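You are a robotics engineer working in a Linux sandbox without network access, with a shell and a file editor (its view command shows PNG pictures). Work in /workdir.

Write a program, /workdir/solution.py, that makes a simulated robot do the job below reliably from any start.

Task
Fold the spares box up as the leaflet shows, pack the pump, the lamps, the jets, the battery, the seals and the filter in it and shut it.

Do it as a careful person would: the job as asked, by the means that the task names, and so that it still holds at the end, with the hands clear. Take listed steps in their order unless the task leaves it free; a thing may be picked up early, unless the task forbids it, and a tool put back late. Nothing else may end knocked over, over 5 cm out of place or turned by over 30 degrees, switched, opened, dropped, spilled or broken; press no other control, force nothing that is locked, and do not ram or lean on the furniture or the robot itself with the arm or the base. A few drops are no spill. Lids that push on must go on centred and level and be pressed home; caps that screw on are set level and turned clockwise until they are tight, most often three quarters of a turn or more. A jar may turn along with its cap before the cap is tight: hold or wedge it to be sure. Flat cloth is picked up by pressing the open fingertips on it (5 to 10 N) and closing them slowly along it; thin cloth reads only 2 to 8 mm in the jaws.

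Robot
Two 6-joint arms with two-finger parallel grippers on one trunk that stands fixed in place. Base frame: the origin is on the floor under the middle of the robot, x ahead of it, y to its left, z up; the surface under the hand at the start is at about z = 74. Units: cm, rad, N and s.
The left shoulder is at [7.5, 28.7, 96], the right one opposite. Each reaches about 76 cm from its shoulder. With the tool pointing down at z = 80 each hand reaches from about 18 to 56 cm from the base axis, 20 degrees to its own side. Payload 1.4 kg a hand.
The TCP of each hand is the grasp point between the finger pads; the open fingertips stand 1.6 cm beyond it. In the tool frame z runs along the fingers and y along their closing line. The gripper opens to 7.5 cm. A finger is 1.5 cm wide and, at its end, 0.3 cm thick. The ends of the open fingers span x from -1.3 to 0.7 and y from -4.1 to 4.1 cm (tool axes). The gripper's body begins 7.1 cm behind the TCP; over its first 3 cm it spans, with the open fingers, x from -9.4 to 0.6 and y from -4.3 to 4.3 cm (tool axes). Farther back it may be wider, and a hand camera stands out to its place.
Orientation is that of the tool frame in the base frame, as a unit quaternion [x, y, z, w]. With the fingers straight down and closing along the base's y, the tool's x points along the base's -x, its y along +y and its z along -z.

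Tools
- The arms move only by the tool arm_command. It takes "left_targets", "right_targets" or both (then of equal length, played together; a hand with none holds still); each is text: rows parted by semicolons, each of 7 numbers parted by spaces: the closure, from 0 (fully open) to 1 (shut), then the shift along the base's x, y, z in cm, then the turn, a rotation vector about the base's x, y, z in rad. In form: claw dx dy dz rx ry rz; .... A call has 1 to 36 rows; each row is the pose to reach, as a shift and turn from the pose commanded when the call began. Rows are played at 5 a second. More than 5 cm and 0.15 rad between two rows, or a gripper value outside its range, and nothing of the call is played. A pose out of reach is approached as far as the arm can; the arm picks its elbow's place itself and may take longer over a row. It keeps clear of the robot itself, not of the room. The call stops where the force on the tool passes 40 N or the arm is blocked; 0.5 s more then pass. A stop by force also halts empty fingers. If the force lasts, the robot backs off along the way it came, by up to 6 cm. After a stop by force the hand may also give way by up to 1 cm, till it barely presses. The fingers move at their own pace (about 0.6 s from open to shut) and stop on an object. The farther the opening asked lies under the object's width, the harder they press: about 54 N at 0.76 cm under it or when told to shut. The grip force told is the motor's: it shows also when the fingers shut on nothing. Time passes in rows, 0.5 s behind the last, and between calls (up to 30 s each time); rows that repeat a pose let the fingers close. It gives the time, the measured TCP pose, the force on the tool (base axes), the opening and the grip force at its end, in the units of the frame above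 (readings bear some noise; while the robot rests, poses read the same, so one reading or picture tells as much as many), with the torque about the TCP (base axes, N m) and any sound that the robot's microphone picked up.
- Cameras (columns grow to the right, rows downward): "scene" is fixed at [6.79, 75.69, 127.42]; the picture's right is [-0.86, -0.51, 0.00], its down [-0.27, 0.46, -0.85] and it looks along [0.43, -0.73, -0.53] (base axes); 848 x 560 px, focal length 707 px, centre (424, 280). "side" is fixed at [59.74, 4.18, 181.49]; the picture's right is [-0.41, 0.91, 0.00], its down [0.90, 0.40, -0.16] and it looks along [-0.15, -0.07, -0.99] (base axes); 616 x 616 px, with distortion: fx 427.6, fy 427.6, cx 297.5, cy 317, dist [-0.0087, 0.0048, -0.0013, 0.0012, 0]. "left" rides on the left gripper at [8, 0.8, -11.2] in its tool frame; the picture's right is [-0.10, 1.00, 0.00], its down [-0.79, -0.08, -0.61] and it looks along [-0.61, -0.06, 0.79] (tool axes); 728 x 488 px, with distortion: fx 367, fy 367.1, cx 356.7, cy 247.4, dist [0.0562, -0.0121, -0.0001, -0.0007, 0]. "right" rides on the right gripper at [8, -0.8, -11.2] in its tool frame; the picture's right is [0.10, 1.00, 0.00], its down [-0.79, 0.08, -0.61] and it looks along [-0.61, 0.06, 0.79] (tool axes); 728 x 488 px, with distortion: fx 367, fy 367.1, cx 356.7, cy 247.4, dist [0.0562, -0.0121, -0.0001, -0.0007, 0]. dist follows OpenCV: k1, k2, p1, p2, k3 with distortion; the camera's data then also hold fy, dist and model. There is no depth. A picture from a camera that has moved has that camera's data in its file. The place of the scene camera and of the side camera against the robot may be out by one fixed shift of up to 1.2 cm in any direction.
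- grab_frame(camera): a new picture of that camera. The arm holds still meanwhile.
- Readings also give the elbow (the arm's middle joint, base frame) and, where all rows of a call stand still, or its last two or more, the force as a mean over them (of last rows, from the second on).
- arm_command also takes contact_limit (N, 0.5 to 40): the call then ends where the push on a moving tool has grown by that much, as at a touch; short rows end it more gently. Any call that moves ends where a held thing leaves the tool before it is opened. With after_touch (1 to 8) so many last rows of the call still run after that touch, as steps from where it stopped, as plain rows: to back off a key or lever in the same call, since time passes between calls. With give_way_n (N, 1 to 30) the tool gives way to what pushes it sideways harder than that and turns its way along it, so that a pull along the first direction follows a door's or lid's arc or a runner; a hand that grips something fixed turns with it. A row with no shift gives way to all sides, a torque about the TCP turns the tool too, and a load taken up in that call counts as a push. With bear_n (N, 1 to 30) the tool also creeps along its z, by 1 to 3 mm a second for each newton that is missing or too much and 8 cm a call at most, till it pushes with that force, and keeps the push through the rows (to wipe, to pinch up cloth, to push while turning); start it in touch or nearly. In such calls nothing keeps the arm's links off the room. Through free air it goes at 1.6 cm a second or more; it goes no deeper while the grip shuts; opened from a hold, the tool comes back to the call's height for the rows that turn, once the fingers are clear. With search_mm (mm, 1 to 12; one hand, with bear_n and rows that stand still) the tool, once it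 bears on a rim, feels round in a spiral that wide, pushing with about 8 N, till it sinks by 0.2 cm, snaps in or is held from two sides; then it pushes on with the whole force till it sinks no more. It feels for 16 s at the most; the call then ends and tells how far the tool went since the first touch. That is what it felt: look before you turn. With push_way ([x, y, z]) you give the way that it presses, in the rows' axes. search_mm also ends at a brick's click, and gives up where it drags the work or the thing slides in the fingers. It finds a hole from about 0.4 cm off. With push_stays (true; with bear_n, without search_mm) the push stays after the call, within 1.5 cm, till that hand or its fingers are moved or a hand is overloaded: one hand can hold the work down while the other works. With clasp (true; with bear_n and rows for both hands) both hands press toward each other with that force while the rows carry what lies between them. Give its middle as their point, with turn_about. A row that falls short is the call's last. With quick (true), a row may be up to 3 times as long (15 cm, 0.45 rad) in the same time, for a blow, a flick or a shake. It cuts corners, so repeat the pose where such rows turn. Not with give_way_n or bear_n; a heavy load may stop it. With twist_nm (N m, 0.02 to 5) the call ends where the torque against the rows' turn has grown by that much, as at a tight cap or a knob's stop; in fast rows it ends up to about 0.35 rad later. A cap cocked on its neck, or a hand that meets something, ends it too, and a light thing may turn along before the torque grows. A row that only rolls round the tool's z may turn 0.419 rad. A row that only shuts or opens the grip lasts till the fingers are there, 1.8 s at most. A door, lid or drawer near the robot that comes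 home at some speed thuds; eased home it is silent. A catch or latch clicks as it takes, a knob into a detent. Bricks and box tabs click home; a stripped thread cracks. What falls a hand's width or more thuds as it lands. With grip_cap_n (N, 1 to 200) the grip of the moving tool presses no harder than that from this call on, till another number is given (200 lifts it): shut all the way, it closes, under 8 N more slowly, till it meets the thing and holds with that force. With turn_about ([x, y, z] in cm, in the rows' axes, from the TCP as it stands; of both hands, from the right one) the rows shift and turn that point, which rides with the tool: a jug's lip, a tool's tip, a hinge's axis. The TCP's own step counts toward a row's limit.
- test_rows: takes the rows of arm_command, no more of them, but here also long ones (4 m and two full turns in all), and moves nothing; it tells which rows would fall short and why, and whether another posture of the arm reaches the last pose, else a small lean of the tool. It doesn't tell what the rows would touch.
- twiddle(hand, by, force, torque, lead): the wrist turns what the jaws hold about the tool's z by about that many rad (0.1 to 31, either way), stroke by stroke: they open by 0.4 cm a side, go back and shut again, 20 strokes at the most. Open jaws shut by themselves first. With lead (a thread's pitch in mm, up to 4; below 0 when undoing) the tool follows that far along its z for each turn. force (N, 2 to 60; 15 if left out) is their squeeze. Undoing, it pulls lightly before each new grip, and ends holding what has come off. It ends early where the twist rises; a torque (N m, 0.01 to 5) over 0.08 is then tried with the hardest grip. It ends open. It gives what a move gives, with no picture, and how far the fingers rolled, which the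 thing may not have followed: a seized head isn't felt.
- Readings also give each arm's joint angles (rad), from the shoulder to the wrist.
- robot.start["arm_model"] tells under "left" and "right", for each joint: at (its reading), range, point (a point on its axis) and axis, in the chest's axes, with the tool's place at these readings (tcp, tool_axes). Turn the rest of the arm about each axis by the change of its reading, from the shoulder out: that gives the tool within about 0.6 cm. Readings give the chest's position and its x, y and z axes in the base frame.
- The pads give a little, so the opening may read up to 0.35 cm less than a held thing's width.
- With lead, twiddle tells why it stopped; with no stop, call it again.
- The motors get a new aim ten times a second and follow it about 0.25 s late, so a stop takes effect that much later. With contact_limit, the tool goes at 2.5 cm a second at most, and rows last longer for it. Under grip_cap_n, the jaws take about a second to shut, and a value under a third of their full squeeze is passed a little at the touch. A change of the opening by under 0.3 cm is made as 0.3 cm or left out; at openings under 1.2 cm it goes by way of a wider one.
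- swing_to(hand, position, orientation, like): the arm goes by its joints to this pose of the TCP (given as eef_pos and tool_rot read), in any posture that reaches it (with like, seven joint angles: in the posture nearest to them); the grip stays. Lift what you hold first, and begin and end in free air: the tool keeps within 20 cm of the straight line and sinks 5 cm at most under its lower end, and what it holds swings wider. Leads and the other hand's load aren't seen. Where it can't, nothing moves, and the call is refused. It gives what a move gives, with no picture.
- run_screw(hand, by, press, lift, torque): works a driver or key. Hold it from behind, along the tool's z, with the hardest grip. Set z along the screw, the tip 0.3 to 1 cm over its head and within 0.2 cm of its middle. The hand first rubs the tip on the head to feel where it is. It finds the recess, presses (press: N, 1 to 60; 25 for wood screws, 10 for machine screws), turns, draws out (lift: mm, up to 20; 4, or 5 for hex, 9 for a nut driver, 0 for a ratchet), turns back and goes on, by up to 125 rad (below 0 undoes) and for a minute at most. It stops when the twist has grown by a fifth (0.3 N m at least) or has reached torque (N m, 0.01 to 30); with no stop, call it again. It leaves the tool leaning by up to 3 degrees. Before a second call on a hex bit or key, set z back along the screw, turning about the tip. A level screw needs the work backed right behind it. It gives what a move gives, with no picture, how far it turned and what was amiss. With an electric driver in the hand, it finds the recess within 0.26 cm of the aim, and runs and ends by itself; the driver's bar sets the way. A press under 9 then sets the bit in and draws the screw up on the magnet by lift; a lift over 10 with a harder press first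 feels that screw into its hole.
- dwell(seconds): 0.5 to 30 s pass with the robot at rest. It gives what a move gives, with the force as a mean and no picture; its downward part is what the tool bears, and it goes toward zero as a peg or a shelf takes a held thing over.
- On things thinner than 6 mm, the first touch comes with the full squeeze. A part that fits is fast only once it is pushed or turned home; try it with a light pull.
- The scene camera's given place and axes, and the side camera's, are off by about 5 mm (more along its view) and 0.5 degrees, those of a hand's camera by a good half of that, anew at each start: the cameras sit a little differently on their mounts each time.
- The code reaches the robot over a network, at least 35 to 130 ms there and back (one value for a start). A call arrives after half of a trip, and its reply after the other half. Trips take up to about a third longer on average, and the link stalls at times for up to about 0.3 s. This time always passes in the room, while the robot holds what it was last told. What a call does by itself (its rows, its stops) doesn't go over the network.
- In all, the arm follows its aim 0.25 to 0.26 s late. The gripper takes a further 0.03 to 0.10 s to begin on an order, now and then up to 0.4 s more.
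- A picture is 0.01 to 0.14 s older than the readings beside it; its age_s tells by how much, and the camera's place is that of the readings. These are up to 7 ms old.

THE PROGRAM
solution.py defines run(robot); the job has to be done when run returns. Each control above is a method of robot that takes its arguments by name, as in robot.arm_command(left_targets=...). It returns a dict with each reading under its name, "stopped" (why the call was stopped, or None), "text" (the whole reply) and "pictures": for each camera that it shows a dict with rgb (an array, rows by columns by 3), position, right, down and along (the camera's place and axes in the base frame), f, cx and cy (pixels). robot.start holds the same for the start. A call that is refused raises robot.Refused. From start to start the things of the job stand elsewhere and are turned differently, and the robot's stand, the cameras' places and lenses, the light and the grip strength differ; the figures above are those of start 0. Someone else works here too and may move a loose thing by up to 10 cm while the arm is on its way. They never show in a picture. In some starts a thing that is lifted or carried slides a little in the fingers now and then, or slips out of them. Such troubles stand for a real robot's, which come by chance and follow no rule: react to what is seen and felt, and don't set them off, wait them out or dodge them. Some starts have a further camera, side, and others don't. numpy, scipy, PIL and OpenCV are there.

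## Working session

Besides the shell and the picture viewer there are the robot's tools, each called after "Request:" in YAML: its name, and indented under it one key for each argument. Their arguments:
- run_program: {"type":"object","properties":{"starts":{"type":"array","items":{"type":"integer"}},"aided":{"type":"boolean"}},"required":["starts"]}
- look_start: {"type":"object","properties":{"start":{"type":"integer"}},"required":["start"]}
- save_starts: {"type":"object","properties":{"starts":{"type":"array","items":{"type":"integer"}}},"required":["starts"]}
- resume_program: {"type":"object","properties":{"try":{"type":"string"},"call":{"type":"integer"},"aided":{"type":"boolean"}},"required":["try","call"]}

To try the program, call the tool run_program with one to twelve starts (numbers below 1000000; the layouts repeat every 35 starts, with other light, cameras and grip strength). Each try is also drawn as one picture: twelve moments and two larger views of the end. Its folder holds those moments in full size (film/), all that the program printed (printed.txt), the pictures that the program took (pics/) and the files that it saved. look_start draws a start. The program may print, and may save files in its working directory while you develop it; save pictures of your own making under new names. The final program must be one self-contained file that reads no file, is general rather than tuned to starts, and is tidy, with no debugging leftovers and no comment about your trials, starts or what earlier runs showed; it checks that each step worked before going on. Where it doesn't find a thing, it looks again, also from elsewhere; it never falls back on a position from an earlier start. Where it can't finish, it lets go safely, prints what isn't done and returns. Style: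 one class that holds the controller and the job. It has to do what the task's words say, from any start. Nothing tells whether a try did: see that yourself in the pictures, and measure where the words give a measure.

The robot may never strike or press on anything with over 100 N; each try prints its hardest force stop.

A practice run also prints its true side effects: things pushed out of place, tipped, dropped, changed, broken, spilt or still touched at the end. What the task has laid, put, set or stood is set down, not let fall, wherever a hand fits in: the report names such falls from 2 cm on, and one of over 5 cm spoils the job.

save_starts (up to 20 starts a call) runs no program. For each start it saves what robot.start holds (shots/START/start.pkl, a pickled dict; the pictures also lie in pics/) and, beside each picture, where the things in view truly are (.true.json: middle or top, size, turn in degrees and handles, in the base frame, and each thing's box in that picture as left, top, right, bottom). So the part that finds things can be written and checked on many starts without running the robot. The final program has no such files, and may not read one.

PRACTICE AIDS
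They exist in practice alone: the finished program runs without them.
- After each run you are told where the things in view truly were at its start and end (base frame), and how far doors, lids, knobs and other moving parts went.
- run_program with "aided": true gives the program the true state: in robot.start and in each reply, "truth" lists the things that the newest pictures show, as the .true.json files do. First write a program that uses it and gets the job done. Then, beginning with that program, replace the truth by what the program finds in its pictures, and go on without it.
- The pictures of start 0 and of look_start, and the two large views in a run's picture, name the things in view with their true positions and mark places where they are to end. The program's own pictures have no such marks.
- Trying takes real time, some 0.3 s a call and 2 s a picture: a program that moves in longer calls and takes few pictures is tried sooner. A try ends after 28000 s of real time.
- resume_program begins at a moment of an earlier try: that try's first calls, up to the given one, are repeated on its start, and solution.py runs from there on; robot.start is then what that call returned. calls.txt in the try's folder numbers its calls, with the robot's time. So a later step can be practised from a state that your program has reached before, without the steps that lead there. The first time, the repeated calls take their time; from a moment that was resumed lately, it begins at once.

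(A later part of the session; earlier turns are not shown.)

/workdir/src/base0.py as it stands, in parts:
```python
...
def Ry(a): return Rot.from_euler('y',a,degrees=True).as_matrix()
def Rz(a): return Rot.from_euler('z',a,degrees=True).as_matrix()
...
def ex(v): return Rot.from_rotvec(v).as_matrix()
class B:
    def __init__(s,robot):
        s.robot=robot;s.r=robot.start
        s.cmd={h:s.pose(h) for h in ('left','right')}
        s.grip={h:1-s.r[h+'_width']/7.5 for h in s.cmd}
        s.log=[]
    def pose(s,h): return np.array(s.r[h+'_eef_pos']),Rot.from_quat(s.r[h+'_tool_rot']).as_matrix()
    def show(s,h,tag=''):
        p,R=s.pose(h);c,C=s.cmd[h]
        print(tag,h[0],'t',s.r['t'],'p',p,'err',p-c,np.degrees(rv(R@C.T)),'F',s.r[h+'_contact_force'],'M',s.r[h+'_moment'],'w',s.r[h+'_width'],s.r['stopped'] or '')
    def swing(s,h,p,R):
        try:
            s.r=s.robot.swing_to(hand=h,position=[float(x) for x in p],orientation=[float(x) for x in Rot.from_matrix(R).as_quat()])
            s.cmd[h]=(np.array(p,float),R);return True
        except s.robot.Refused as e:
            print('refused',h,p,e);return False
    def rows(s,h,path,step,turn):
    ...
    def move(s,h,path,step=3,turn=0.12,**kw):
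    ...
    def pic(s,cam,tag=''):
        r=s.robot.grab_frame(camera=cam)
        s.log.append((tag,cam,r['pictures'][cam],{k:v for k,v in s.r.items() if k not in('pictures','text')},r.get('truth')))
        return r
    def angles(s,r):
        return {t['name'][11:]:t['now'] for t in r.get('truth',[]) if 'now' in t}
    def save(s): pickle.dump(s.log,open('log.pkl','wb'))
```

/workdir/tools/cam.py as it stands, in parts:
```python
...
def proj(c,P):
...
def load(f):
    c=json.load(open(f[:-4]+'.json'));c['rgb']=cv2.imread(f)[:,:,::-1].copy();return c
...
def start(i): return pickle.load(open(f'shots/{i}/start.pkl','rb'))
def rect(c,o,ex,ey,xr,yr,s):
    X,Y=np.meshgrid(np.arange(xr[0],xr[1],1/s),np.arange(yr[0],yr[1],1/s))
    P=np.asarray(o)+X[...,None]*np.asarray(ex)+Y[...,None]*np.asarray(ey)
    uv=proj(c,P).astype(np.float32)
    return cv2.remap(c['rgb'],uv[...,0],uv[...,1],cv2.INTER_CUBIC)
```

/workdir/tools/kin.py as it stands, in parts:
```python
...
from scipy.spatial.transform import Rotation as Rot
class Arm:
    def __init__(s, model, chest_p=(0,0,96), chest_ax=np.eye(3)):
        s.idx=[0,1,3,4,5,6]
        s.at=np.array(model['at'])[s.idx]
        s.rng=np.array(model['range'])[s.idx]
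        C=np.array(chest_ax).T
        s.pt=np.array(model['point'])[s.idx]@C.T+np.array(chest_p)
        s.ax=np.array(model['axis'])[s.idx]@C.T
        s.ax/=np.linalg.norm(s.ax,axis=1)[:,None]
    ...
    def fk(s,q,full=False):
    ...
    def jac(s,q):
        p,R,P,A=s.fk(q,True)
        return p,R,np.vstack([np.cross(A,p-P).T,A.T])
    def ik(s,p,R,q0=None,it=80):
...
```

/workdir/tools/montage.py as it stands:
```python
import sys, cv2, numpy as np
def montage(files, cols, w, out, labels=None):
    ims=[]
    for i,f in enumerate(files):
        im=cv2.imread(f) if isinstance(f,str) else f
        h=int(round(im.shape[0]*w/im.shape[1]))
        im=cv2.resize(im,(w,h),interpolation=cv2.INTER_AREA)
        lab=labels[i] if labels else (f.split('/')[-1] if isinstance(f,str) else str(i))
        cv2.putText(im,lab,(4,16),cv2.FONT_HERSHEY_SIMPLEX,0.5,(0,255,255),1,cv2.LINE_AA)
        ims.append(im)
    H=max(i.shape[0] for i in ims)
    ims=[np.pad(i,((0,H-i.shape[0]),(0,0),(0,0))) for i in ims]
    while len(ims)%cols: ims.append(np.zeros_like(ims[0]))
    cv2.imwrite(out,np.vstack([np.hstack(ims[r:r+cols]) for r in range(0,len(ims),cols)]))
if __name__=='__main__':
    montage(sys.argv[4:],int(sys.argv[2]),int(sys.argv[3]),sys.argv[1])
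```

View /workdir/tmp/a.png

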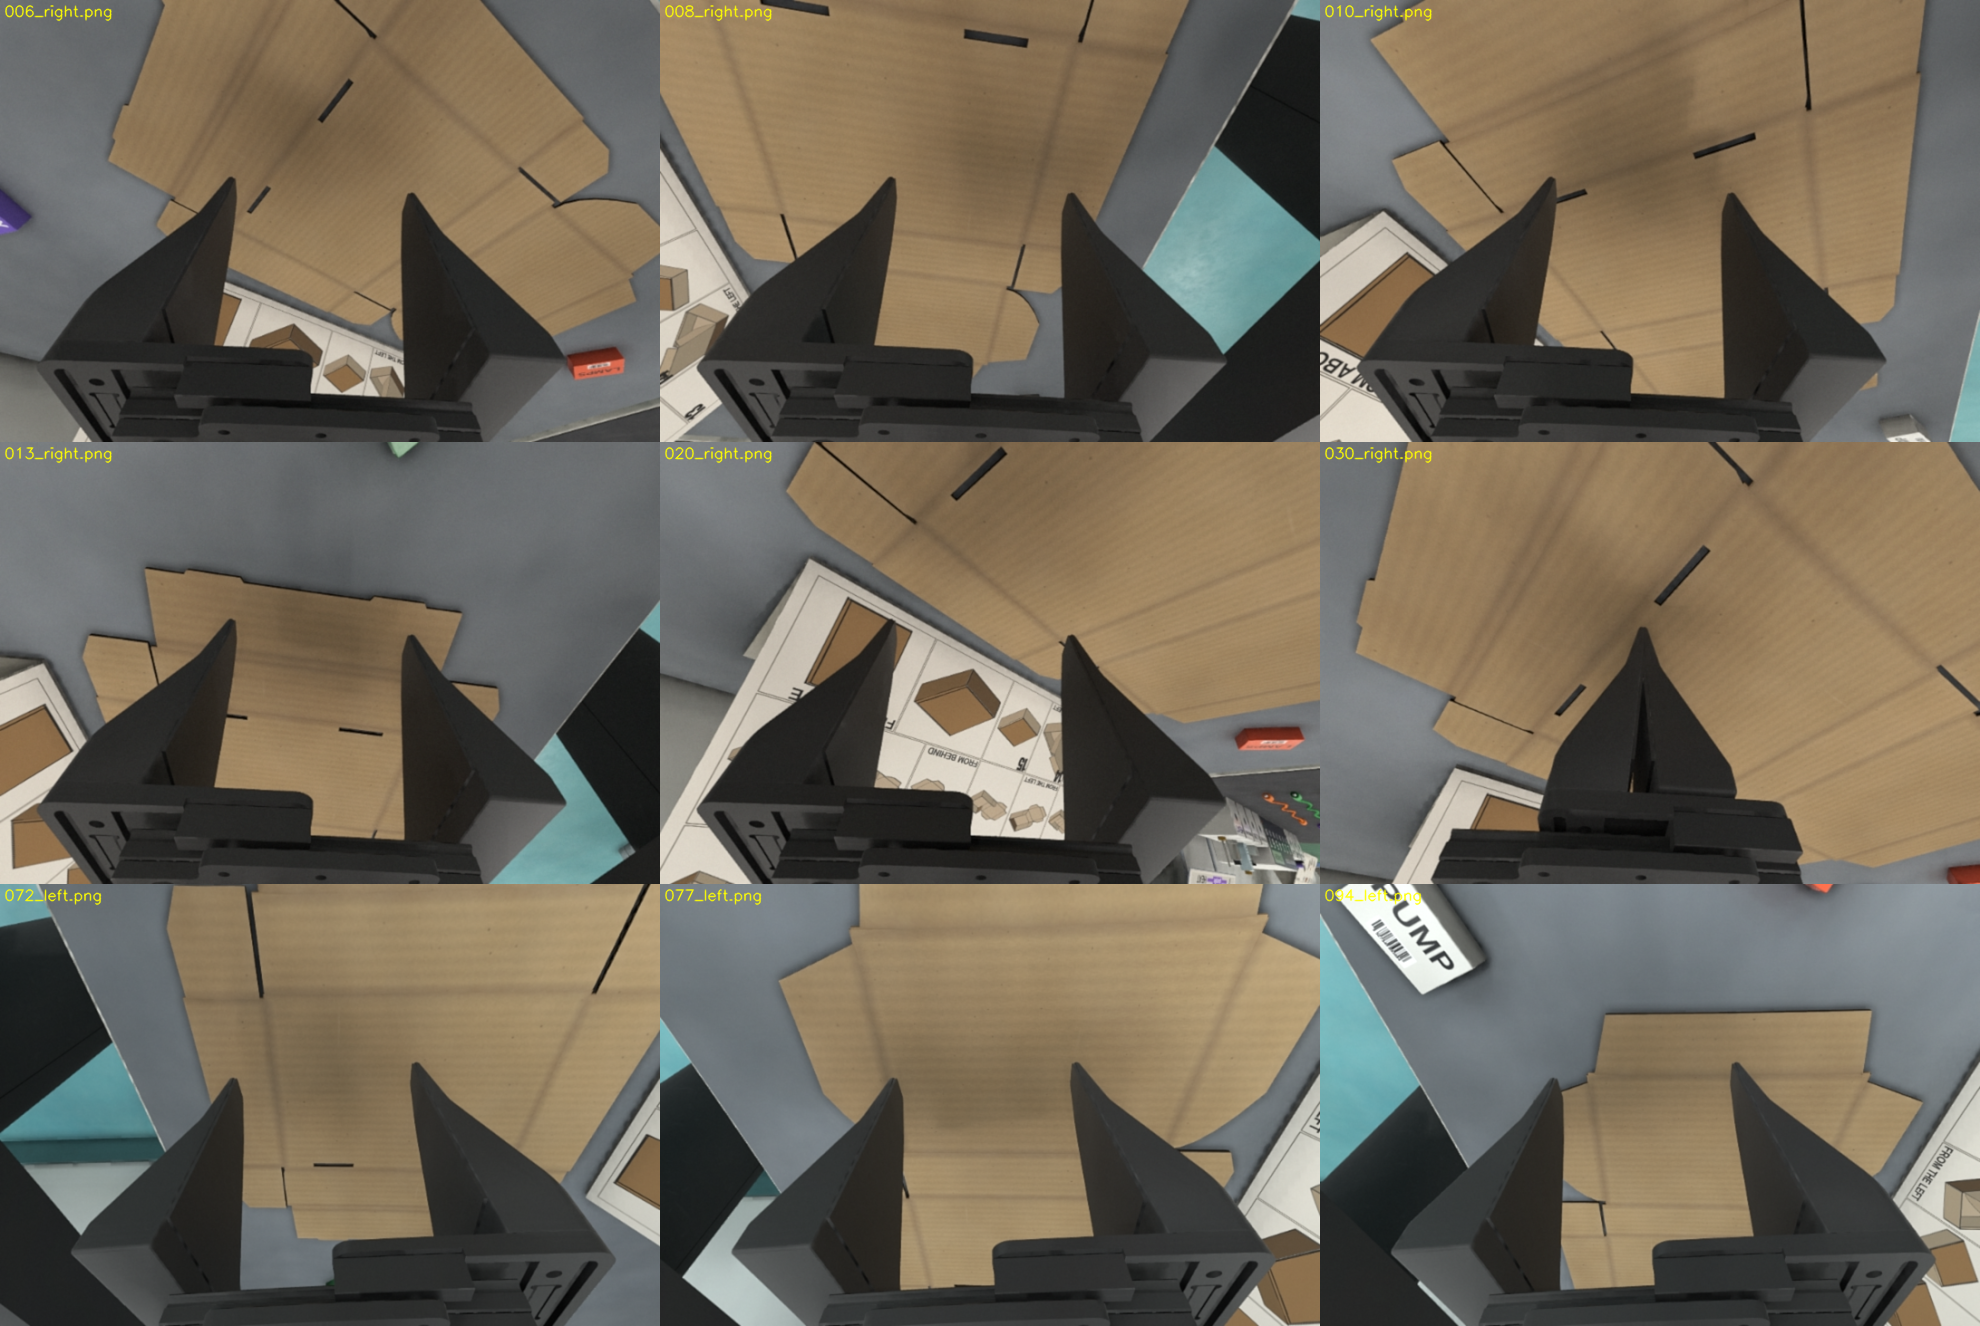

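```bash
cd /workdir; cat > tools/flatfit.py <<'EOF'
import sys; sys.path.insert(0,'tools')
from cam import *
from scipy.spatial.transform import Rotation as Rot
from scipy.ndimage import map_coordinates, gaussian_filter
np.set_printoptions(precision=2,suppress=True,linewidth=160)
half=[(0,-19.15),(4.0,-19.15),(4.1,-19.42),(7.1,-19.42),(7.2,-19.15),(9.7,-19.15),(9.85,-13.6),(10.3,-13.7),(14.3,-13.7),(15.3,-11.9),(15.3,-7.83),(15.45,-7.83),(15.45,7.83),(15.3,7.83),(15.3,11.9),(14.3,13.7),(10.3,13.7),(9.8,14.1),(11.0,14.8),(12.3,16.1),(13.4,17.7),(14.2,19.2),(14.2,26.5),(9.85,28.1),(9.85,28.76),(9.3,28.8),(8.1,33.2),(0,33.2)]
def samples(half,step=0.5):
    P=[];N=[];I=[]
    slot=[(3.8,-7.7),(3.8,-7.2),(7.4,-7.2),(7.4,-7.7),(3.8,-7.7)]
    for sg in (1,-1):
      for off,poly in ((0,half),(100,slot)):
        for i in range(len(poly)-1):
            a,b=np.array(poly[i]),np.array(poly[i+1]);L=np.linalg.norm(b-a)
            if L<1:continue
            n=np.array([b[1]-a[1],a[0]-b[0]])/L
            for t in np.linspace(0.3/L,1-0.3/L,max(2,int(L/step))):
                p=a+t*(b-a);P.append([sg*p[0],p[1],0.3]);N.append([sg*n[0],n[1],0]);I.append(off+i)
    return np.array(P),np.array(N),np.array(I)
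def moved(c,x):
    R=Rot.from_rotvec(x[3:]).as_matrix();d=dict(c)
    for k in('right','down','along'):d[k]=R@c[k]
    d['position']=np.asarray(c['position'])+x[:3];return d
def fit(c,o,yaw,half=half):
    P,N,I=samples(half);R=Rot.from_euler('z',yaw,degrees=True).as_matrix()
    W=P@R.T+o;WN=N@R.T
    im=c['rgb'].astype(np.float32);card=gaussian_filter(im[...,0]-im[...,2],0.7);lum=im.mean(2)
    H,Wd=card.shape
    for rng in (40,30,20,12,6,4,3):
        uv=proj(c,W);n=proj(c,W+0.05*WN)-uv;tt=proj(c,W+0.05*np.cross([0,0,1],WN))-uv
        nn=np.c_[tt[:,1],-tt[:,0]];nn/=np.linalg.norm(nn,axis=1)[:,None]+1e-9;nn*=np.sign((nn*n).sum(1))[:,None]
        k=np.arange(-rng-2,rng+2.1,0.5);S=uv[:,None]+k[None,:,None]*nn[:,None]
        v=map_coordinates(card,[S[...,1],S[...,0]],order=1,mode='nearest')
        g=v[:,:-4]-v[:,4:];kk=k[2:-2]
        j=g.argmax(1);r=np.arange(len(j));jj=np.clip(j,1,len(kk)-2)
        a,b_,c_=g[r,jj-1],g[r,jj],g[r,jj+1];d=kk[jj]+0.5*np.clip(0.5*(a-c_)/(a-2*b_+c_-1e-9),-1,1)
        tgt=uv+d[:,None]*nn;out=tgt+7*nn
        lo=map_coordinates(lum,[out[:,1],out[:,0]],order=1,mode='nearest')
        ok=(g.max(1)>15)&(uv[:,0]>4)&(uv[:,0]<Wd-4)&(uv[:,1]>4)&(uv[:,1]<H-4)&((lo>75)|(I>=100))&((W-c['position'])@c['along']>3)
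        if rng>6: ok&=I<100
        for it in range(4):
            e=((proj(c,W)-tgt)*nn).sum(1)
            J=np.stack([(((proj(moved(c,np.eye(6)[i]*1e-3),W)-tgt)*nn).sum(1)-e)/1e-3 for i in range(6)],1)
            w=ok/(1+(e/(rng/5))**2)
            x=-np.linalg.solve(J.T@(J*w[:,None])+np.diag([10,10,10,4e3,4e3,4e3])*rng/10,J.T@(w*e));c=moved(c,x)
    e=((proj(c,W)-tgt)*nn).sum(1);sc=(n*nn).sum(1)/0.05
    return c,W,I,ok,e,sc
def axes(c): return np.array([c['right'],c['down'],c['along']]).T
if __name__=='__main__':
    log=pickle.load(open(sys.argv[1],'rb'));o=np.array([43.8,-1.6,74]);yaw=-2
    res={};cs=[]
    for tag,cam,c,r,tr in log:
        if cam not in('left','right'):continue
        c2,W,I,ok,e,sc=fit(c,o,yaw);cs.append(c2)
        dR=axes(c2)@np.linalg.inv(axes(c));p=np.array(r[cam+'_eef_pos']);Rt=Rot.from_quat(r[cam+'_tool_rot']).as_matrix()
        p2=c2['position']+dR@(p-c['position']);w=np.degrees(Rot.from_matrix(dR).as_rotvec())
        print(cam[0],p,'n',ok.sum(),'med %.2f'%np.median(abs(e[ok])),'dp',p2-p,'dR',w,'tool',Rt.T@w,np.array(r[cam+'_joint angles'])[[0,1,3,4,5,6]])
        for i,a,s in zip(I[ok],e[ok],sc[ok]):
            if s>8:res.setdefault(i,[]).append(-a/s)
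    print({int(i):(len(v),round(float(np.median(v)),2)) for i,v in sorted(res.items())})
    pickle.dump(cs,open('tmp/cs.pkl','wb'))
EOF
python3 tools/flatfit.py runs/007_start1/log.pkl
```

```text
r [35.04 -9.98 95.  ] n 206 med 0.26 dp [-0.14  0.55 -0.2 ] dR [ 0.82 -3.04 -0.22] tool [-0.81 -3.04  0.21] [0.54 0.46 1.38 1.3  1.57 0.53]
r [ 38.05 -10.15  88.15] n 225 med 0.25 dp [-0.12  0.53 -0.18] dR [ 0.86 -2.95 -0.23] tool [ 0.71 -2.99  0.23] [0.55 0.62 1.4  1.12 1.57 0.04]
r [38.03 -4.96 85.26] n 135 med 0.28 dp [-0.25  0.44 -0.05] dR [ 1.17 -2.47 -0.29] tool [ 2.47 -1.19  0.28] [ 0.74  0.7   1.38  1.05  1.57 -0.82]
r [ 41.99 -11.91  82.21] n 130 med 0.28 dp [-0.25  0.52 -0.02] dR [ 0.63 -2.96  0.07] tool [ 2.26 -2.01 -0.08] [ 0.52  0.76  1.4   0.97  1.57 -0.53]
r [ 41.91 -21.81  81.84] n 105 med 0.28 dp [-0.08  0.23  0.3 ] dR [-0.31 -3.06 -0.25] tool [3.05 0.31 0.26] [ 0.34  0.57  1.75  0.82  1.57 -1.23]
r [45.18 -5.21 84.2 ] n 143 med 0.16 dp [-0.12  0.32  0.14] dR [ 0.51 -2.62 -0.29] tool [ 2.57 -0.5  -0.61] [ 0.54  0.74  1.34  0.87  1.28 -1.01]
r [32.12 -4.93 83.76] n 175 med 0.33 dp [-0.17  0.56 -0.24] dR [ 1.09 -2.78 -0.2 ] tool [-1.1  -2.78  0.18] [0.69 0.58 1.66 0.91 1.57 0.69]
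r [49.84 -8.09 84.15] n 110 med 0.19 dp [-0.08  0.58  0.13] dR [ 0.61 -2.57 -0.09] tool [ 1.13 -2.37 -0.31] [ 0.46  0.79  1.28  0.74  1.49 -0.22]
r [50.17 -7.93 84.12] n 148 med 0.27 dp [-0.15  0.32 -0.06] dR [ 0.86 -2.43 -0.51] tool [2.54 0.45 0.48] [ 0.55  0.98  0.92  1.22  1.56 -1.53]
r [40.03  4.9  85.72] n 140 med 0.26 dp [-0.5   0.58  0.1 ] dR [ 1.03 -2.21 -0.27] tool [ 1.72 -1.72 -0.34] [ 0.78  0.78  1.24  0.82  1.42 -0.42]
r [40.07 -9.89 83.71] n 126 med 0.24 dp [-0.11  0.54 -0.12] dR [ 0.56 -3.25  0.22] tool [-2.51 -2.15 -0.21] [0.43 0.65 1.54 0.95 1.57 1.13]
r [ 40.12 -10.04  79.18] n 130 med 0.23 dp [-0.12  0.43 -0.13] dR [ 0.67 -3.12 -0.13] tool [ 0.95 -3.04  0.12] [0.53 0.81 1.45 0.87 1.57 0.01]
r [40.11 -9.97 75.92] n 76 med 0.20 dp [-0.15  0.38 -0.11] dR [ 0.59 -3.02 -0.01] tool [ 0.98 -2.91  0.01] [0.53 0.87 1.48 0.79 1.57 0.01]
l [35.09 10.02 95.06] n 234 med 0.26 dp [ 0.12  0.43 -0.45] dR [0.22 1.17 2.47] tool [-0.21  1.16 -2.48] [0.54 0.46 1.37 1.31 1.56 0.53]
l [38.08 10.11 88.2 ] n 183 med 0.18 dp [ 0.03  0.56 -0.33] dR [0.31 1.25 2.5 ] tool [ 0.35  1.24 -2.5 ] [0.55 0.62 1.39 1.12 1.57 0.04]
l [37.93  5.17 85.11] n 99 med 0.13 dp [-0.1   0.77 -0.55] dR [0.89 0.89 2.63] tool [ 0.91  0.9  -2.63] [ 0.74  0.71  1.38  1.06  1.58 -0.82]
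l [42.   12.04 82.16] n 106 med 0.33 dp [-0.17  0.27 -0.35] dR [0.63 1.4  2.12] tool [ 0.91  1.26 -2.11] [ 0.52  0.76  1.41  0.97  1.58 -0.53]
l [41.89 21.96 81.81] n 81 med 0.24 dp [-0.42  0.42 -0.5 ] dR [-0.09  1.18  2.3 ] tool [ 1.21 -0.1  -2.29] [ 0.34  0.57  1.76  0.82  1.58 -1.23]
l [45.1   5.15 84.01] n 151 med 0.17 dp [ 0.    0.73 -0.46] dR [0.82 2.11 2.17] tool [ 1.27  0.84 -2.74] [ 0.54  0.74  1.35  0.86  1.29 -1.  ]
l [32.08  5.13 83.78] n 152 med 0.24 dp [ 0.33  0.44 -0.53] dR [0.79 0.93 2.38] tool [-0.76  0.93 -2.39] [0.68 0.58 1.65 0.92 1.57 0.68]
l [49.95  8.09 84.15] n 121 med 0.14 dp [-0.05  0.51 -0.52] dR [0.09 1.92 2.21] tool [ 0.35  1.55 -2.46] [ 0.46  0.79  1.27  0.74  1.5  -0.23]
l [50.1   8.07 84.07] n 137 med 0.31 dp [ 0.1   0.74 -0.59] dR [0.6  1.85 2.36] tool [ 1.91 -0.38 -2.35] [ 0.55  0.98  0.93  1.22  1.58 -1.54]
l [40.03 -4.78 85.63] n 140 med 0.22 dp [ 0.08  0.87 -0.77] dR [1.15 1.82 2.15] tool [ 0.54  1.7  -2.47] [ 0.78  0.78  1.23  0.83  1.43 -0.41]
l [40.25  9.93 83.78] n 114 med 0.23 dp [ 0.39  0.23 -0.35] dR [0.55 1.91 2.64] tool [-1.63  1.13 -2.65] [0.43 0.65 1.53 0.96 1.57 1.12]
l [39.98 32.02 83.81] n 105 med 0.27 dp [-0.3  -0.02 -0.21] dR [-0.2   1.73  2.33] tool [ 1.76 -0.21 -2.31] [ 0.07  0.4   1.93  0.82  1.58 -1.49]
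{0: (122, -0.0), 2: (69, 0.02), 4: (45, -0.01), 5: (176, -0.0), 7: (124, 0.02), 8: (50, -0.05), 9: (112, -0.03), 11: (601, 0.01), 13: (138, -0.03), 14: (60, -0.03), 15: (112, 0.13), 17: (28, 0.19), 18: (48, 0.24), 19: (54, 0.17), 20: (48, 0.09), 21: (151, 0.0), 22: (55, -0.03), 25: (57, -0.01), 26: (86, 0.01), 101: (199, 0.01), 103: (185, 0.06)}
```

```bash
cd /workdir; cat > tools/calib1.py <<'EOF'
import sys; sys.path.insert(0,'tools')
from flatfit import *
from kin import Arm
from scipy.optimize import least_squares
log=[l for l in pickle.load(open('runs/007_start1/log.pkl','rb')) if l[1] in('left','right')];cs=pickle.load(open('tmp/cs.pkl','rb'))
s=start(1)
def orth(M): return Rot.from_matrix(M).as_matrix()
for h in('right','left'):
    A=Arm(s['arm_model'][h],s['chest position'],s['chest axes'])
    D=[(l,c) for l,c in zip(log,cs) if l[1]==h]
    def res(x,mode,show=False):
        out=[]
        for l,c2 in D:
            r=l[3];c=l[2];q=np.array(r[h+'_joint angles'])[[0,1,3,4,5,6]]
            p=np.array(r[h+'_eef_pos']);R=Rot.from_quat(r[h+'_tool_rot']).as_matrix()
            pf,Rf,P,ax=A.fk(q,True);J=A.jac(q)[2]
            if show==2: print('fk',pf-p,np.degrees(Rot.from_matrix(Rf@R.T).as_rotvec()),R.T@(c['position']-p),np.degrees(Rot.from_matrix(R.T@orth(axes(c))).as_rotvec()))
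            hand=pf-12*Rf[:,2]
            m=[(P[2],1.),(P[3],1.),(hand,1.)]
            tau=np.array([sum(w*np.cross(pt-P[i],[0,0,-1])@ax[i] for pt,w in m[(0 if i<2 else 1 if i<3 else 2):]) for i in range(6)])/100
            dq=x[:6]+(x[12:18]*tau if mode else 0)
            d=J@dq;R2=Rot.from_rotvec(d[3:]).as_matrix()@R;p2=p+d[:3]
            cp=R.T@(c['position']-p)+x[6:9];cR=Rot.from_rotvec(x[9:12]).as_matrix()@R.T@orth(axes(c))
            eR=Rot.from_matrix(orth(axes(c2))@(R2@cR).T)
            tip=R2@np.array([0,0,1.6])+p2
            ep=c2['position']+eR.as_matrix()@(tip-(p2+R2@cp))-tip
            out+=[ep/0.05,np.degrees(eR.as_rotvec())/0.2]
            if show==1:print(ep,np.degrees(eR.as_rotvec()))
        return np.r_[np.concatenate(out),x[:6]/0.05,x[6:9]/0.2,x[9:12]/0.005,x[12:]/0.05]
    for mode in(0,1):
        o=least_squares(res,np.zeros(18),args=(mode,));x=o.x
        print(h,mode,o.cost,np.degrees(x[:6]),x[6:9],np.degrees(x[9:12]),np.degrees(x[12:]))
    res(x,1,1)
res(x,1,2)
EOF
python3 tools/calib1.py
```

```text
right 0 131.5390333545483 [ 0.88 -1.7   3.07 -3.84  1.02  0.99] [ 0.17  0.14 -0.07] [-0.07 -0.25  0.  ] [0. 0. 0. 0. 0. 0.]
right 1 76.4482700888681 [ 0.86 -4.54  3.46 -3.82  0.94  1.03] [0.1  0.12 0.16] [ 0.01 -0.04 -0.06] [-0.    2.29 -0.02  2.75 -1.41  0.02]
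[-0.07  0.03  0.  ] [ 0.01  0.15 -0.11]
[ 0.02  0.03 -0.01] [ 0.11  0.08 -0.12]
[-0.03  0.11 -0.01] [-0.01  0.23 -0.17]
[-0.09  0.09  0.04] [ 0.06 -0.07  0.19]
[0.09 0.03 0.17] [-0.4   0.11 -0.15]
[ 0.14 -0.09  0.1 ] [-0.03 -0.26 -0.06]
[ 0.03  0.08 -0.15] [-0.11  0.16 -0.09]
[ 0.08 -0.06  0.01] [ 0.03 -0.11  0.28]
[-0.18 -0.11 -0.01] [ 0.5  -0.02 -0.38]
[-0.14  0.05  0.02] [-0.23 -0.09  0.08]
[-0.09 -0.   -0.05] [ 0.19 -0.28  0.33]
[ 0.04 -0.09 -0.06] [ 0.07 -0.22 -0.01]
[ 0.01 -0.14 -0.09] [-0.01 -0.15  0.11]
left 0 192.49665538989902 [-0.84  1.29 -0.54  0.75 -0.25  1.58] [-0.06 -0.01 -0.18] [ 0.02 -0.02  0.01] [0. 0. 0. 0. 0. 0.]
left 1 181.20878810465473 [-0.84  1.67 -1.51  0.54 -0.2   1.58] [-0.03 -0.01 -0.22] [0.08 0.22 0.02] [ 0.   -0.47  2.28 -1.16  7.88 -0.  ]
[-0.09  0.11 -0.1 ] [-0.41 -0.3   0.07]
[0.   0.16 0.04] [-0.27 -0.24  0.1 ]
[-0.05  0.25 -0.11] [ 0.13 -0.46  0.22]
[-0.04 -0.21  0.06] [ 0.18 -0.07 -0.29]
[-0.14 -0.05 -0.09] [-0.24 -0.28 -0.1 ]
[0.06 0.05 0.11] [ 0.24  0.18 -0.05]
[ 0.12  0.08 -0.19] [ 0.02 -0.29 -0.03]
[ 0.05 -0.12  0.11] [0.05 0.08 0.01]
[ 0.22 -0.    0.03] [ 0.14  0.49 -0.04]
[-0.03  0.25 -0.15] [ 0.39  0.06 -0.06]
[ 0.17 -0.26  0.07] [0.09 0.65 0.23]
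[ 0.06 -0.39  0.18] [ 0.01  0.28 -0.08]
fk [-0.02 -0.04  0.  ] [ 0.02 -0.01 -0.01] [  8.06   0.69 -11.1 ] [-28.45 -31.44  91.66]
fk [-0.02 -0.    0.01] [ 0.01 -0.02  0.03] [  8.03   0.66 -11.1 ] [-28.41 -31.24  91.67]
fk [-0.01 -0.06  0.01] [-0.06  0.02 -0.06] [  7.9    0.76 -11.08] [-28.58 -31.47  91.68]
fk [-0.05 -0.01  0.01] [-0.03  0.04  0.02] [  7.98   0.67 -11.1 ] [-28.45 -31.42  91.69]
fk [ 0.   -0.04  0.02] [-0.03 -0.04  0.02] [  7.93   0.7  -11.08] [-28.53 -31.39  91.63]
fk [-0.06 -0.01 -0.03] [ 0.04  0.09 -0.09] [  7.95   0.73 -11.07] [-28.54 -31.41  91.73]
fk [ 0.01  0.01 -0.02] [ 0.08 -0.01  0.05] [  8.08   0.69 -11.09] [-28.49 -31.42  91.72]
fk [ 0.04 -0.01  0.02] [-0.11 -0.08  0.07] [  7.93   0.55 -11.02] [-28.53 -31.48  91.8 ]
fk [-0.03 -0.01 -0.04] [0.08 0.13 0.04] [  7.9    0.79 -11.11] [-28.57 -31.29  91.62]
fk [0.03 0.02 0.04] [ 0.01 -0.03  0.09] [  7.97   0.71 -11.09] [-28.52 -31.39  91.67]
fk [ 0. -0.  0.] [ 0.07  0.   -0.03] [  8.15   0.76 -11.12] [-28.47 -31.39  91.8 ]
fk [ 0.01  0.04 -0.01] [-0.01 -0.03  0.04] [  7.93   0.73 -11.06] [-28.61 -31.42  91.7 ]
```

```bash
cd /workdir
python3 - <<'EOF'
k=open('tools/kin.py').read().split('class Arm:')[1]
b=open('src/base0.py').read()
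b=b.replace('class B:','class Arm:'+k+'''
LOG=open('dbg.txt','w')
def say(*a): print(*a,file=LOG,flush=True)
IDX=[0,1,3,4,5,6]
class B:''').replace("print(tag","say(tag").replace("print('refused","say('refused")
open('src/base1.py','w').write(b+'''
class C(B):
    def __init__(s,robot,dq,o,yaw,model=None):
        s.robot=robot;s.r=robot.start;s.dq={h:np.radians(v) for h,v in dq.items()}
        m=model or s.r['arm_model']
        s.arm={h:Arm(m[h]) for h in dq};s.o=np.array(o,float);s.Z=Rz(yaw)
        s.cmd={h:s.pose(h) for h in dq};s.grip={h:1-s.r[h+'_width']/7.5 for h in s.cmd};s.log=[]
    def q(s,h): return np.array(s.r[h+'_joint angles'])[IDX]
    def conv(s,h,p,R):
        q,e=s.arm[h].ik(s.o+s.Z@np.array(p,float),s.Z@R,s.q(h))
        if e>0.05: say('IK short',h,p,e,q)
        return s.arm[h].fk(q-s.dq[h])
    def true(s,h,cmd=False):
        q=s.arm[h].ik(*s.cmd[h],s.q(h))[0] if cmd else s.q(h)
        p,R=s.arm[h].fk(q+s.dq[h]);return s.Z.T@(p-s.o),s.Z.T@R
    def go(s,h,path,pt=(0,0,1.6),**kw):
        pt=np.array(pt,float);s.pt=pt
        return s.move(h,[(*s.conv(h,np.array(w[0])-w[1]@pt,w[1]),*w[2:]) for w in path],**kw)
    def at(s,h,pt=None,cmd=False):
        p,R=s.true(h,cmd);return p+R@(s.pt if pt is None else pt)
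    def tell(s,h,tag='',names=()):
        a=s.angles(s.r);b=[t for t in s.r['truth'] if t['name']=='spares box']
        say(tag,h[0],'t',s.r['t'],'at',s.at(h),'cmd-at',s.at(h,cmd=True)-s.at(h),'F',s.Z.T@s.r[h+'_contact_force'],{k:v for k,v in a.items() if abs(v)>0.5 or k in names},(b[0]['centre'],b[0]['yaw'],b[0]['tilt']) if b else '',(s.r['stopped'] or '')[:40], [l for l in s.r['text'].split('\\n') if 'sound' in l or 'click' in l or 'hear' in l] or '')
DQ1={'right':[0.88,-1.7,3.07,-3.84,1.02,0.99],'left':[-0.84,1.29,-0.54,0.75,-0.25,1.58]}
''')
EOF
cat > src/e2.py <<'EOF'
def run(robot):
    b=C(robot,DQ1,[43.8,-1.6,74],-2)
    RL=Rz(-70)@Ry(-30)@D
    b.go('left',[([-2,8,12],RL,1),([0,5,2],RL,1)]);b.tell('left')
    b.go('left',[([0,5,-1],RL,1)],step=0.5,contact_limit=3);b.tell('left','touch')
    p=b.at('left');b.go('left',[(p+[0,0,-2],RL,1)],step=0.5);b.tell('left','press')
    h='right';Y=-4
    RR=Ry(8)@Rz(90)@Ry(-35)@D
    pt=(0,-3.75,1.6)
    say(RR)
    b.go(h,[([16,Y-8,12],RR,0),([16.8,Y,3],RR,0)],pt);b.tell(h);b.pic(h);b.pic('scene')
    b.go(h,[([16.8,Y,-1],RR)],pt,step=0.5,contact_limit=2);b.tell(h,'touch')
    z=b.at(h)[2]-0.1
    for x in [16,15.5,15,14.5,14]:
        b.go(h,[([x,Y,z],RR)],pt,step=0.3);b.tell(h,'in')
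    for a in [5,10,15,20,30,45,60,75,90,100,110,120]:
        r=4.0;t=np.radians(a)
        b.go(h,[([10.15+r*np.cos(t),Y,z+r*np.sin(t)*1.1],RR)],pt,step=0.3);b.tell(h,'a%d'%a)
        if a in(20,90,120): b.pic(h);b.tell(h,'pic')
    b.go(h,[([13,Y,4],RR),([14,Y,9],RR)],pt,step=1);b.tell(h,'off');b.pic(h);b.pic('scene');b.tell(h)
    b.r=robot.dwell(seconds=10);b.pic(h);b.tell(h)
    b.save()
EOF
cat src/base1.py src/e2.py > solution.py; python3 -c "import ast;ast.parse(open('solution.py').read())"
```

```text
(no output)
```

Request:
run_program:
  starts: [1]
  aided: true

```text
start 1: the program ran to its end; ended at 46 s after 32 calls; force stops 0; side effects: spares box is still touched; picture: runs/008_start1/film.png
truly, at the start (base frame, cm): spares box middle [43.8, -1.6, 74.1], turned -2.0 degrees; pump middle [28.2, 37.2, 75.0], turned -70.0 degrees; spares box inside top [43.8, -1.4, 74.3], turned -2.0 degrees; lamps middle [46.8, 40.8, 74.8], turned -29.0 degrees; jets middle [59.1, 39.3, 74.9], turned 72.0 degrees; battery middle [61.9, -29.0, 75.0], turned 51.0 degrees; seals middle [38.8, -30.8, 74.8], turned 42.0 degrees; filter middle [52.6, -46.6, 75.0], turned -42.0 degrees; spares box left back ear middle [31.4, 9.7, 74.1], turned to 0.0 degrees (shut 90.0, open 0.0); spares box left lid wing middle [32.9, 20.3, 74.1], turned to 0.0 degrees (shut 90.0, open 0.0); spares box back wall middle [44.2, 9.2, 74.1], turned to -0.0 degrees (shut 90.0, open 0.0); spares box left side middle [31.0, -1.1, 74.1], turned to 0.0 degrees (shut 90.0, open 0.0); spares box lid middle [44.6, 19.5, 74.1], turned to 0.0 degrees (shut 90.0, open 0.0); spares box lid flap middle [45.0, 29.4, 74.1], turned to 0.0 degrees (shut 90.0, open 0.0);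 spares box left front ear middle [30.6, -11.8, 74.1], turned to -0.0 degrees (shut 90.0, open 0.0); spares box right lid wing middle [56.4, 19.4, 74.1], turned to 0.0 degrees (shut 90.0, open 0.0)
truly, at the end (base frame, cm): spares box middle [43.7, -1.6, 74.1], turned -2.0 degrees; pump middle [28.2, 37.2, 75.0], turned -70.0 degrees; spares box inside top [43.7, -1.4, 74.3], turned -2.0 degrees; lamps middle [46.8, 40.8, 74.8], turned -29.0 degrees; jets middle [59.1, 39.3, 74.9], turned 72.0 degrees; battery middle [61.9, -29.0, 75.0], turned 51.0 degrees; seals middle [38.8, -30.8, 74.8], turned 42.0 degrees; filter middle [52.6, -46.6, 75.0], turned -42.0 degrees; spares box back wall middle [44.2, 9.2, 74.1], turned to 0.0 degrees (shut 90.0, open 0.0); spares box right front ear middle [56.1, -12.9, 74.2], turned to 0.1 degrees (shut 90.0, open 0.0); spares box right side middle [56.5, -2.1, 74.1], turned to 0.0 degrees (shut 90.0, open 0.0); spares box front wall middle [43.3, -12.4, 74.2], turned to 0.0 degrees (shut 90.0, open 0.0); spares box left back ear middle [31.4, 9.7, 74.2], turned to 0.0 degrees (shut 90.0, open 0.0); spares box left side middle [30.9, -1.0, 74.2], turned to 0.0 degrees (shut 90.0, open 0.0); spares box right back ear middle [57.0, 8.6, 74.2], turned to 0.1 degrees (shut 90.0, open 0.0); spares box wall top middle [43.2, -15.4, 74.2], turned to -0.0 degrees (shut 90.0, open 0.0)
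truly, parts that move: spares box left back ear turns from 90 (shut) to 0 (open) degrees: 0 at the start, 0 to 0 on the way, 0 at the end; spares box left lid wing turns from 90 (shut) to 0 (open) degrees: 0 at the start, 0 to 0 on the way, 0 at the end; spares box back wall turns from 90 (shut) to 0 (open) degrees: -0 at the start, -0 to -0 on the way, 0 at the end; spares box left side turns from 90 (shut) to 0 (open) degrees: 0 at the start, 0 to 0 on the way, 0 at the end; spares box lid turns from 90 (shut) to 0 (open) degrees: 0 at the start, 0 to 0 on the way, -0 at the end; spares box lid flap turns from 90 (shut) to 0 (open) degrees: 0 at the start, 0 to 0 on the way, 0 at the end; spares box left front ear turns from 90 (shut) to 0 (open) degrees: -0 at the start, -0 to -0 on the way, -0 at the end; spares box right lid wing turns from 90 (shut) to 0 (open) degrees: 0 at the start, 0 to 0 on the way, 0 at the end
```

```bash
cd /workdir; d=$(ls -d runs/* | tail -1); cat $d/dbg.txt
```

```text
 l t 3.8 at [-0.23  5.13  2.05] cmd-at [ 0.23 -0.13 -0.05] F [-1.45  1.55  0.1 ] {} ([43.8, -1.6, 74.1], -2.0, 0)  
touch l t 5.7 at [0.05 4.97 0.11] cmd-at [-0.    0.01  0.01] F [ 0.02 -0.5  -0.4 ] {} ([43.8, -1.6, 74.1], -2.0, 0) stopped in row 6 (left hand): the force  
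press l t 7.1 at [ 0.09  4.98 -0.08] cmd-at [-0.04 -0.01 -1.81] F [-3.72  3.27 10.1 ] {} ([43.8, -1.6, 74.1], -2.0, 0)  
[[-0.08 -0.99 -0.11]
 [-0.82  0.    0.57]
 [-0.57  0.14 -0.81]]
IK short right [ 12.47 -12.92  13.82] 3.2521687364401015 [ 0.17  1.18  0.43  1.46  0.95 -1.31]
IK short right [13.27 -4.92  4.82] 1.3810490677071554 [ 0.31  1.5   0.15  1.37  0.95 -1.14]
 r t 11.5 at [15.14 -4.49  2.69] cmd-at [0.35 0.02 0.19] F [-1.46 -1.05  1.1 ] {} ([43.8, -1.6, 74.1], -2.0, 0)  
IK short right [13.27 -4.92  0.82] 1.1276129275939342 [ 0.31  1.48  0.33  1.2   0.95 -1.14]
touch r t 13.8 at [16.15 -4.23  0.72] cmd-at [-0.02 -0.    0.03] F [ 0.6  -0.08  1.1 ] {} ([43.8, -1.6, 74.2], -2.0, 0) stopped in row 8 (right hand): the force 
IK short right [12.47 -4.92  2.44] 0.4300173016587384 [ 0.32  1.45  0.35  1.23  0.96 -1.14]
in r t 14.7 at [15.85 -4.15  0.75] cmd-at [-0.22  0.01 -0.14] F [-0.5  -0.12  1.9 ] {} ([43.8, -1.6, 74.2], -2.0, 0)  
in r t 15.5 at [15.88 -4.2   0.7 ] cmd-at [-0.47  0.16 -0.08] F [ 0.66 -1.78  1.7 ] {} ([43.8, -1.6, 74.2], -2.0, 0)  
in r t 16.5 at [17.12 -3.71  2.56] cmd-at [-2.12 -0.29 -1.94] F [1.18 0.64 2.5 ] {} ([43.8, -1.6, 74.2], -2.0, 0)  
in r t 17.4 at [15.86 -4.05  1.8 ] cmd-at [-1.36  0.05 -1.18] F [-2.85 -1.4   2.7 ] {} ([43.7, -1.6, 74.2], -2.0, 0)  
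in r t 18.4 at [14.56 -4.4   0.66] cmd-at [-0.57  0.4  -0.04] F [ 0.32 -0.59  1.3 ] {} ([43.7, -1.6, 74.2], -2.0, 0)  
a5 r t 19.4 at [14.36 -4.4   0.71] cmd-at [-0.22  0.4   0.29] F [-3.07 -0.81  0.4 ] {} ([43.7, -1.6, 74.1], -2.0, 0)  
a10 r t 20.3 at [14.13 -4.48  0.7 ] cmd-at [-0.04  0.48  0.68] F [-2.06 -1.27  0.4 ] {} ([43.7, -1.6, 74.1], -2.0, 0)  
a15 r t 21.3 at [14.09 -4.44  0.77] cmd-at [-0.07  0.44  0.99] F [0.19 0.41 0.6 ] {} ([43.7, -1.6, 74.1], -2.0, 0)  
a20 r t 22.3 at [13.63 -4.42  0.84] cmd-at [0.28 0.42 1.29] F [ 3.56  1.32 -0.8 ] {} ([43.7, -1.6, 74.1], -2.0, 0)  
pic r t 22.3 at [13.63 -4.42  0.84] cmd-at [0.28 0.42 1.29] F [ 3.56  1.32 -0.8 ] {} ([43.7, -1.6, 74.1], -2.0, 0)  
a30 r t 23.6 at [12.92 -4.39  1.29] cmd-at [0.69 0.39 1.53] F [ 4.66  1.26 -1.1 ] {} ([43.7, -1.6, 74.1], -2.0, 0)  
a45 r t 24.9 at [12.1  -4.42  2.12] cmd-at [0.88 0.42 1.61] F [-0.21  0.19 -0.3 ] {} ([43.7, -1.6, 74.1], -2.0, 0)  
a60 r t 26.3 at [11.32 -4.38  2.95] cmd-at [0.83 0.38 1.48] F [ 1.31 -0.15  0.1 ] {} ([43.7, -1.6, 74.1], -2.0, 0)  
a75 r t 27.7 at [10.25 -4.41  3.32] cmd-at [0.94 0.41 1.55] F [ 1.    0.13 -0.1 ] {} ([43.7, -1.6, 74.1], -2.0, 0)  
a90 r t 29.0 at [ 9.28 -4.42  3.59] cmd-at [0.87 0.42 1.43] F [1.69 0.26 0.  ] {} ([43.7, -1.6, 74.1], -2.0, 0)  
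pic r t 29.0 at [ 9.28 -4.42  3.59] cmd-at [0.87 0.42 1.43] F [1.69 0.26 0.  ] {} ([43.7, -1.6, 74.1], -2.0, 0)  
a100 r t 30.2 at [ 8.57 -4.44  3.41] cmd-at [0.88 0.44 1.54] F [0.59 0.32 0.1 ] {} ([43.7, -1.6, 74.1], -2.0, 0)  
a110 r t 31.4 at [ 7.96 -4.43  3.39] cmd-at [0.83 0.43 1.36] F [ 0.8   0.03 -0.5 ] {} ([43.7, -1.6, 74.1], -2.0, 0)  
a120 r t 32.6 at [ 7.29 -4.44  3.02] cmd-at [0.86 0.44 1.41] F [2.88 0.7  0.4 ] {} ([43.7, -1.6, 74.1], -2.0, 0)  
pic r t 32.6 at [ 7.29 -4.44  3.02] cmd-at [0.86 0.44 1.41] F [2.88 0.7  0.4 ] {} ([43.7, -1.6, 74.1], -2.0, 0)  
off r t 35.5 at [12.64 -4.27  7.07] cmd-at [1.36 0.27 1.93] F [2.27 0.88 0.  ] {} ([43.7, -1.6, 74.1], -2.0, 0)  
 r t 35.5 at [12.64 -4.27  7.07] cmd-at [1.36 0.27 1.93] F [2.27 0.88 0.  ] {} ([43.7, -1.6, 74.1], -2.0, 0)  
 r t 46.2 at [12.61 -4.4   6.89] cmd-at [1.38 0.39 2.11] F [1.67 0.86 0.4 ] {} ([43.7, -1.6, 74.1], -2.0, 0)  
```

```bash
cd /workdir; d=$(ls -d runs/* | tail -1); python3 tools/montage.py tmp/a.png 3 660 $(ls $d/pics/*.png | grep -v 000_ | head -6)
```

```text
(no output)
```

View /workdir/tmp/a.png

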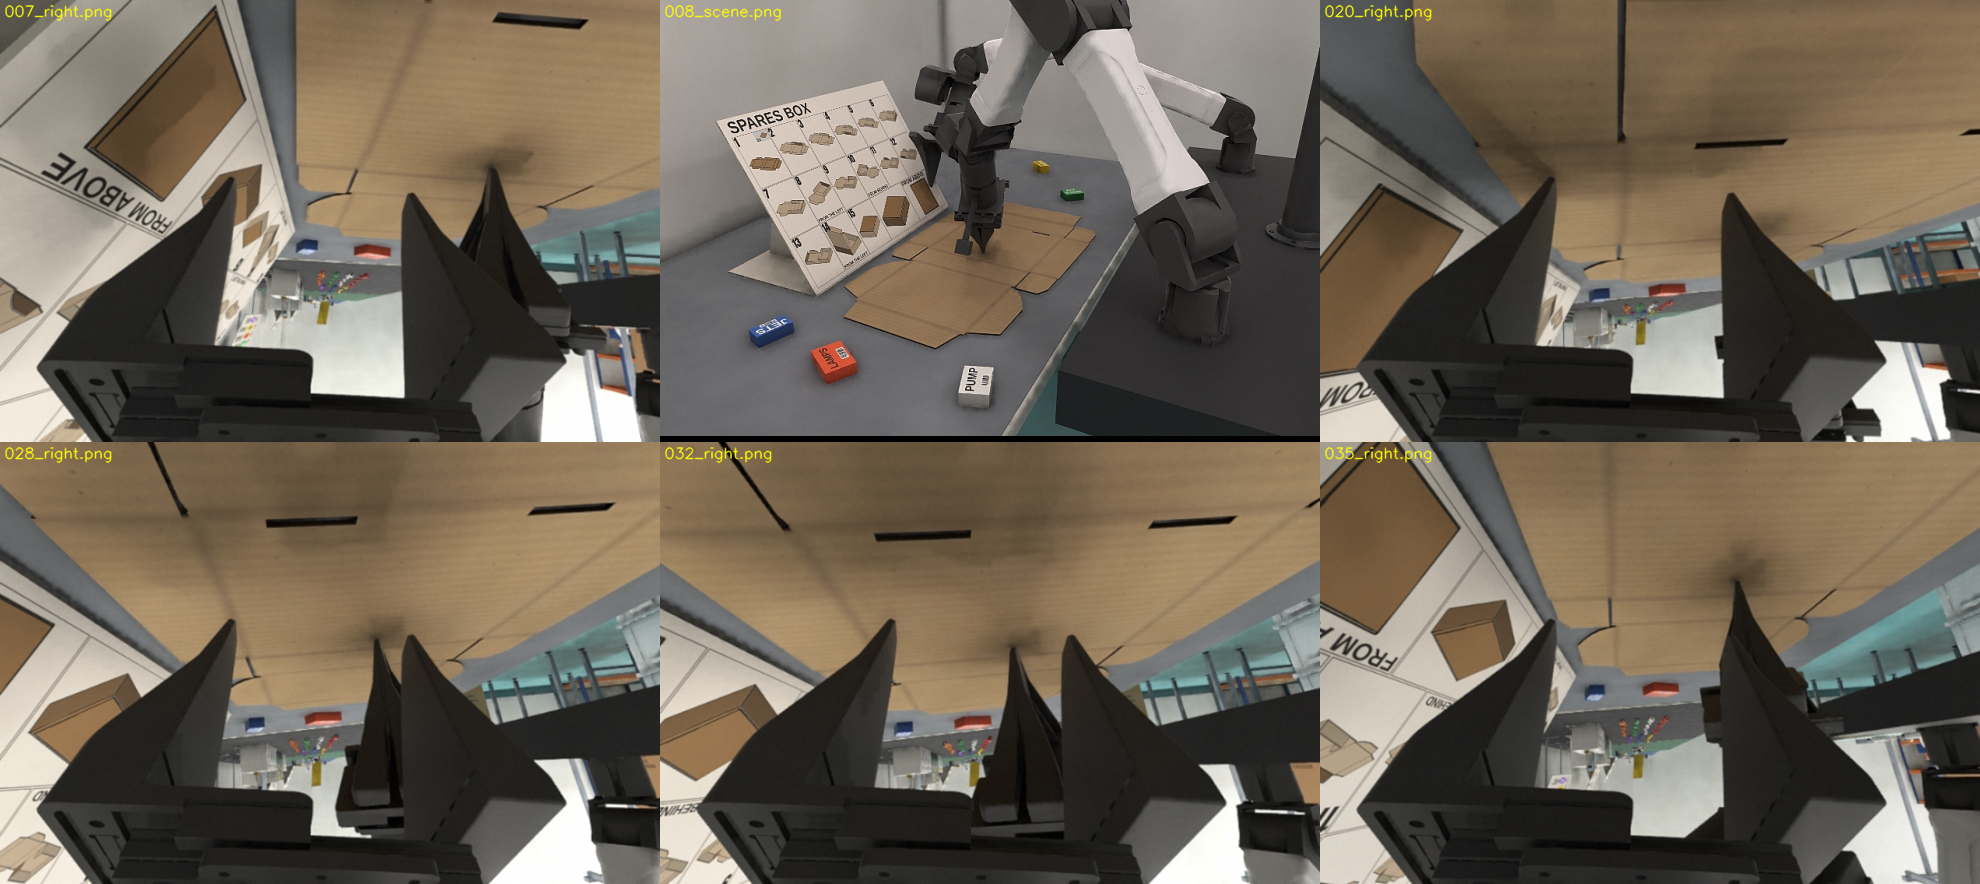

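```bash
cd /workdir; python3 -c "
import sys; sys.path.insert(0,'tools')
from cam import *
from scipy.spatial.transform import Rotation as Rot
ims=[]
for i,cn in [(2,'scene'),(16,'scene'),(13,'scene'),(28,'scene')]:
    s=start(i);c=s['pictures'][cn];p=np.array(s['left_eef_pos']);R=Rot.from_quat(s['left_tool_rot']).as_matrix()
    v=R.T@(c['position']-p);print(i,v)
    if abs(v[1])>1.3*abs(v[0]): ex=R[:,0];o=p+R[:,1]*4*np.sign(v[1])
    else: ex=R[:,1];o=p
    S=22
    im=rect(c,o,ex,R[:,2],(-17,13),(-28,4),S)[:,:,::-1].copy()
    im=(255*(im/255.)**0.55).astype(np.uint8)
    for x in range(-15,13,5):
        cv2.line(im,((x+17)*S,0),((x+17)*S,999),(0,255,255),1);cv2.putText(im,str(x),((x+17)*S,15),0,0.5,(0,0,255))
    for y in range(-25,4,5):
        cv2.line(im,(0,(y+28)*S),(999,(y+28)*S),(0,255,255),1);cv2.putText(im,str(y),(0,(y+28)*S),0,0.5,(0,0,255))
    ims.append(im)
cv2.imwrite('tmp/a.png',np.vstack([np.hstack(ims[:2]),np.hstack(ims[2:])]))
"
```

```text
2 [-1.21251968 88.72032283 -5.63992129]
16 [ 17.51092861  37.12109018 -31.37492538]
13 [-42.23904575  49.54496704 -12.05960842]
28 [-34.06826555  41.85364151 -15.88595526]
```

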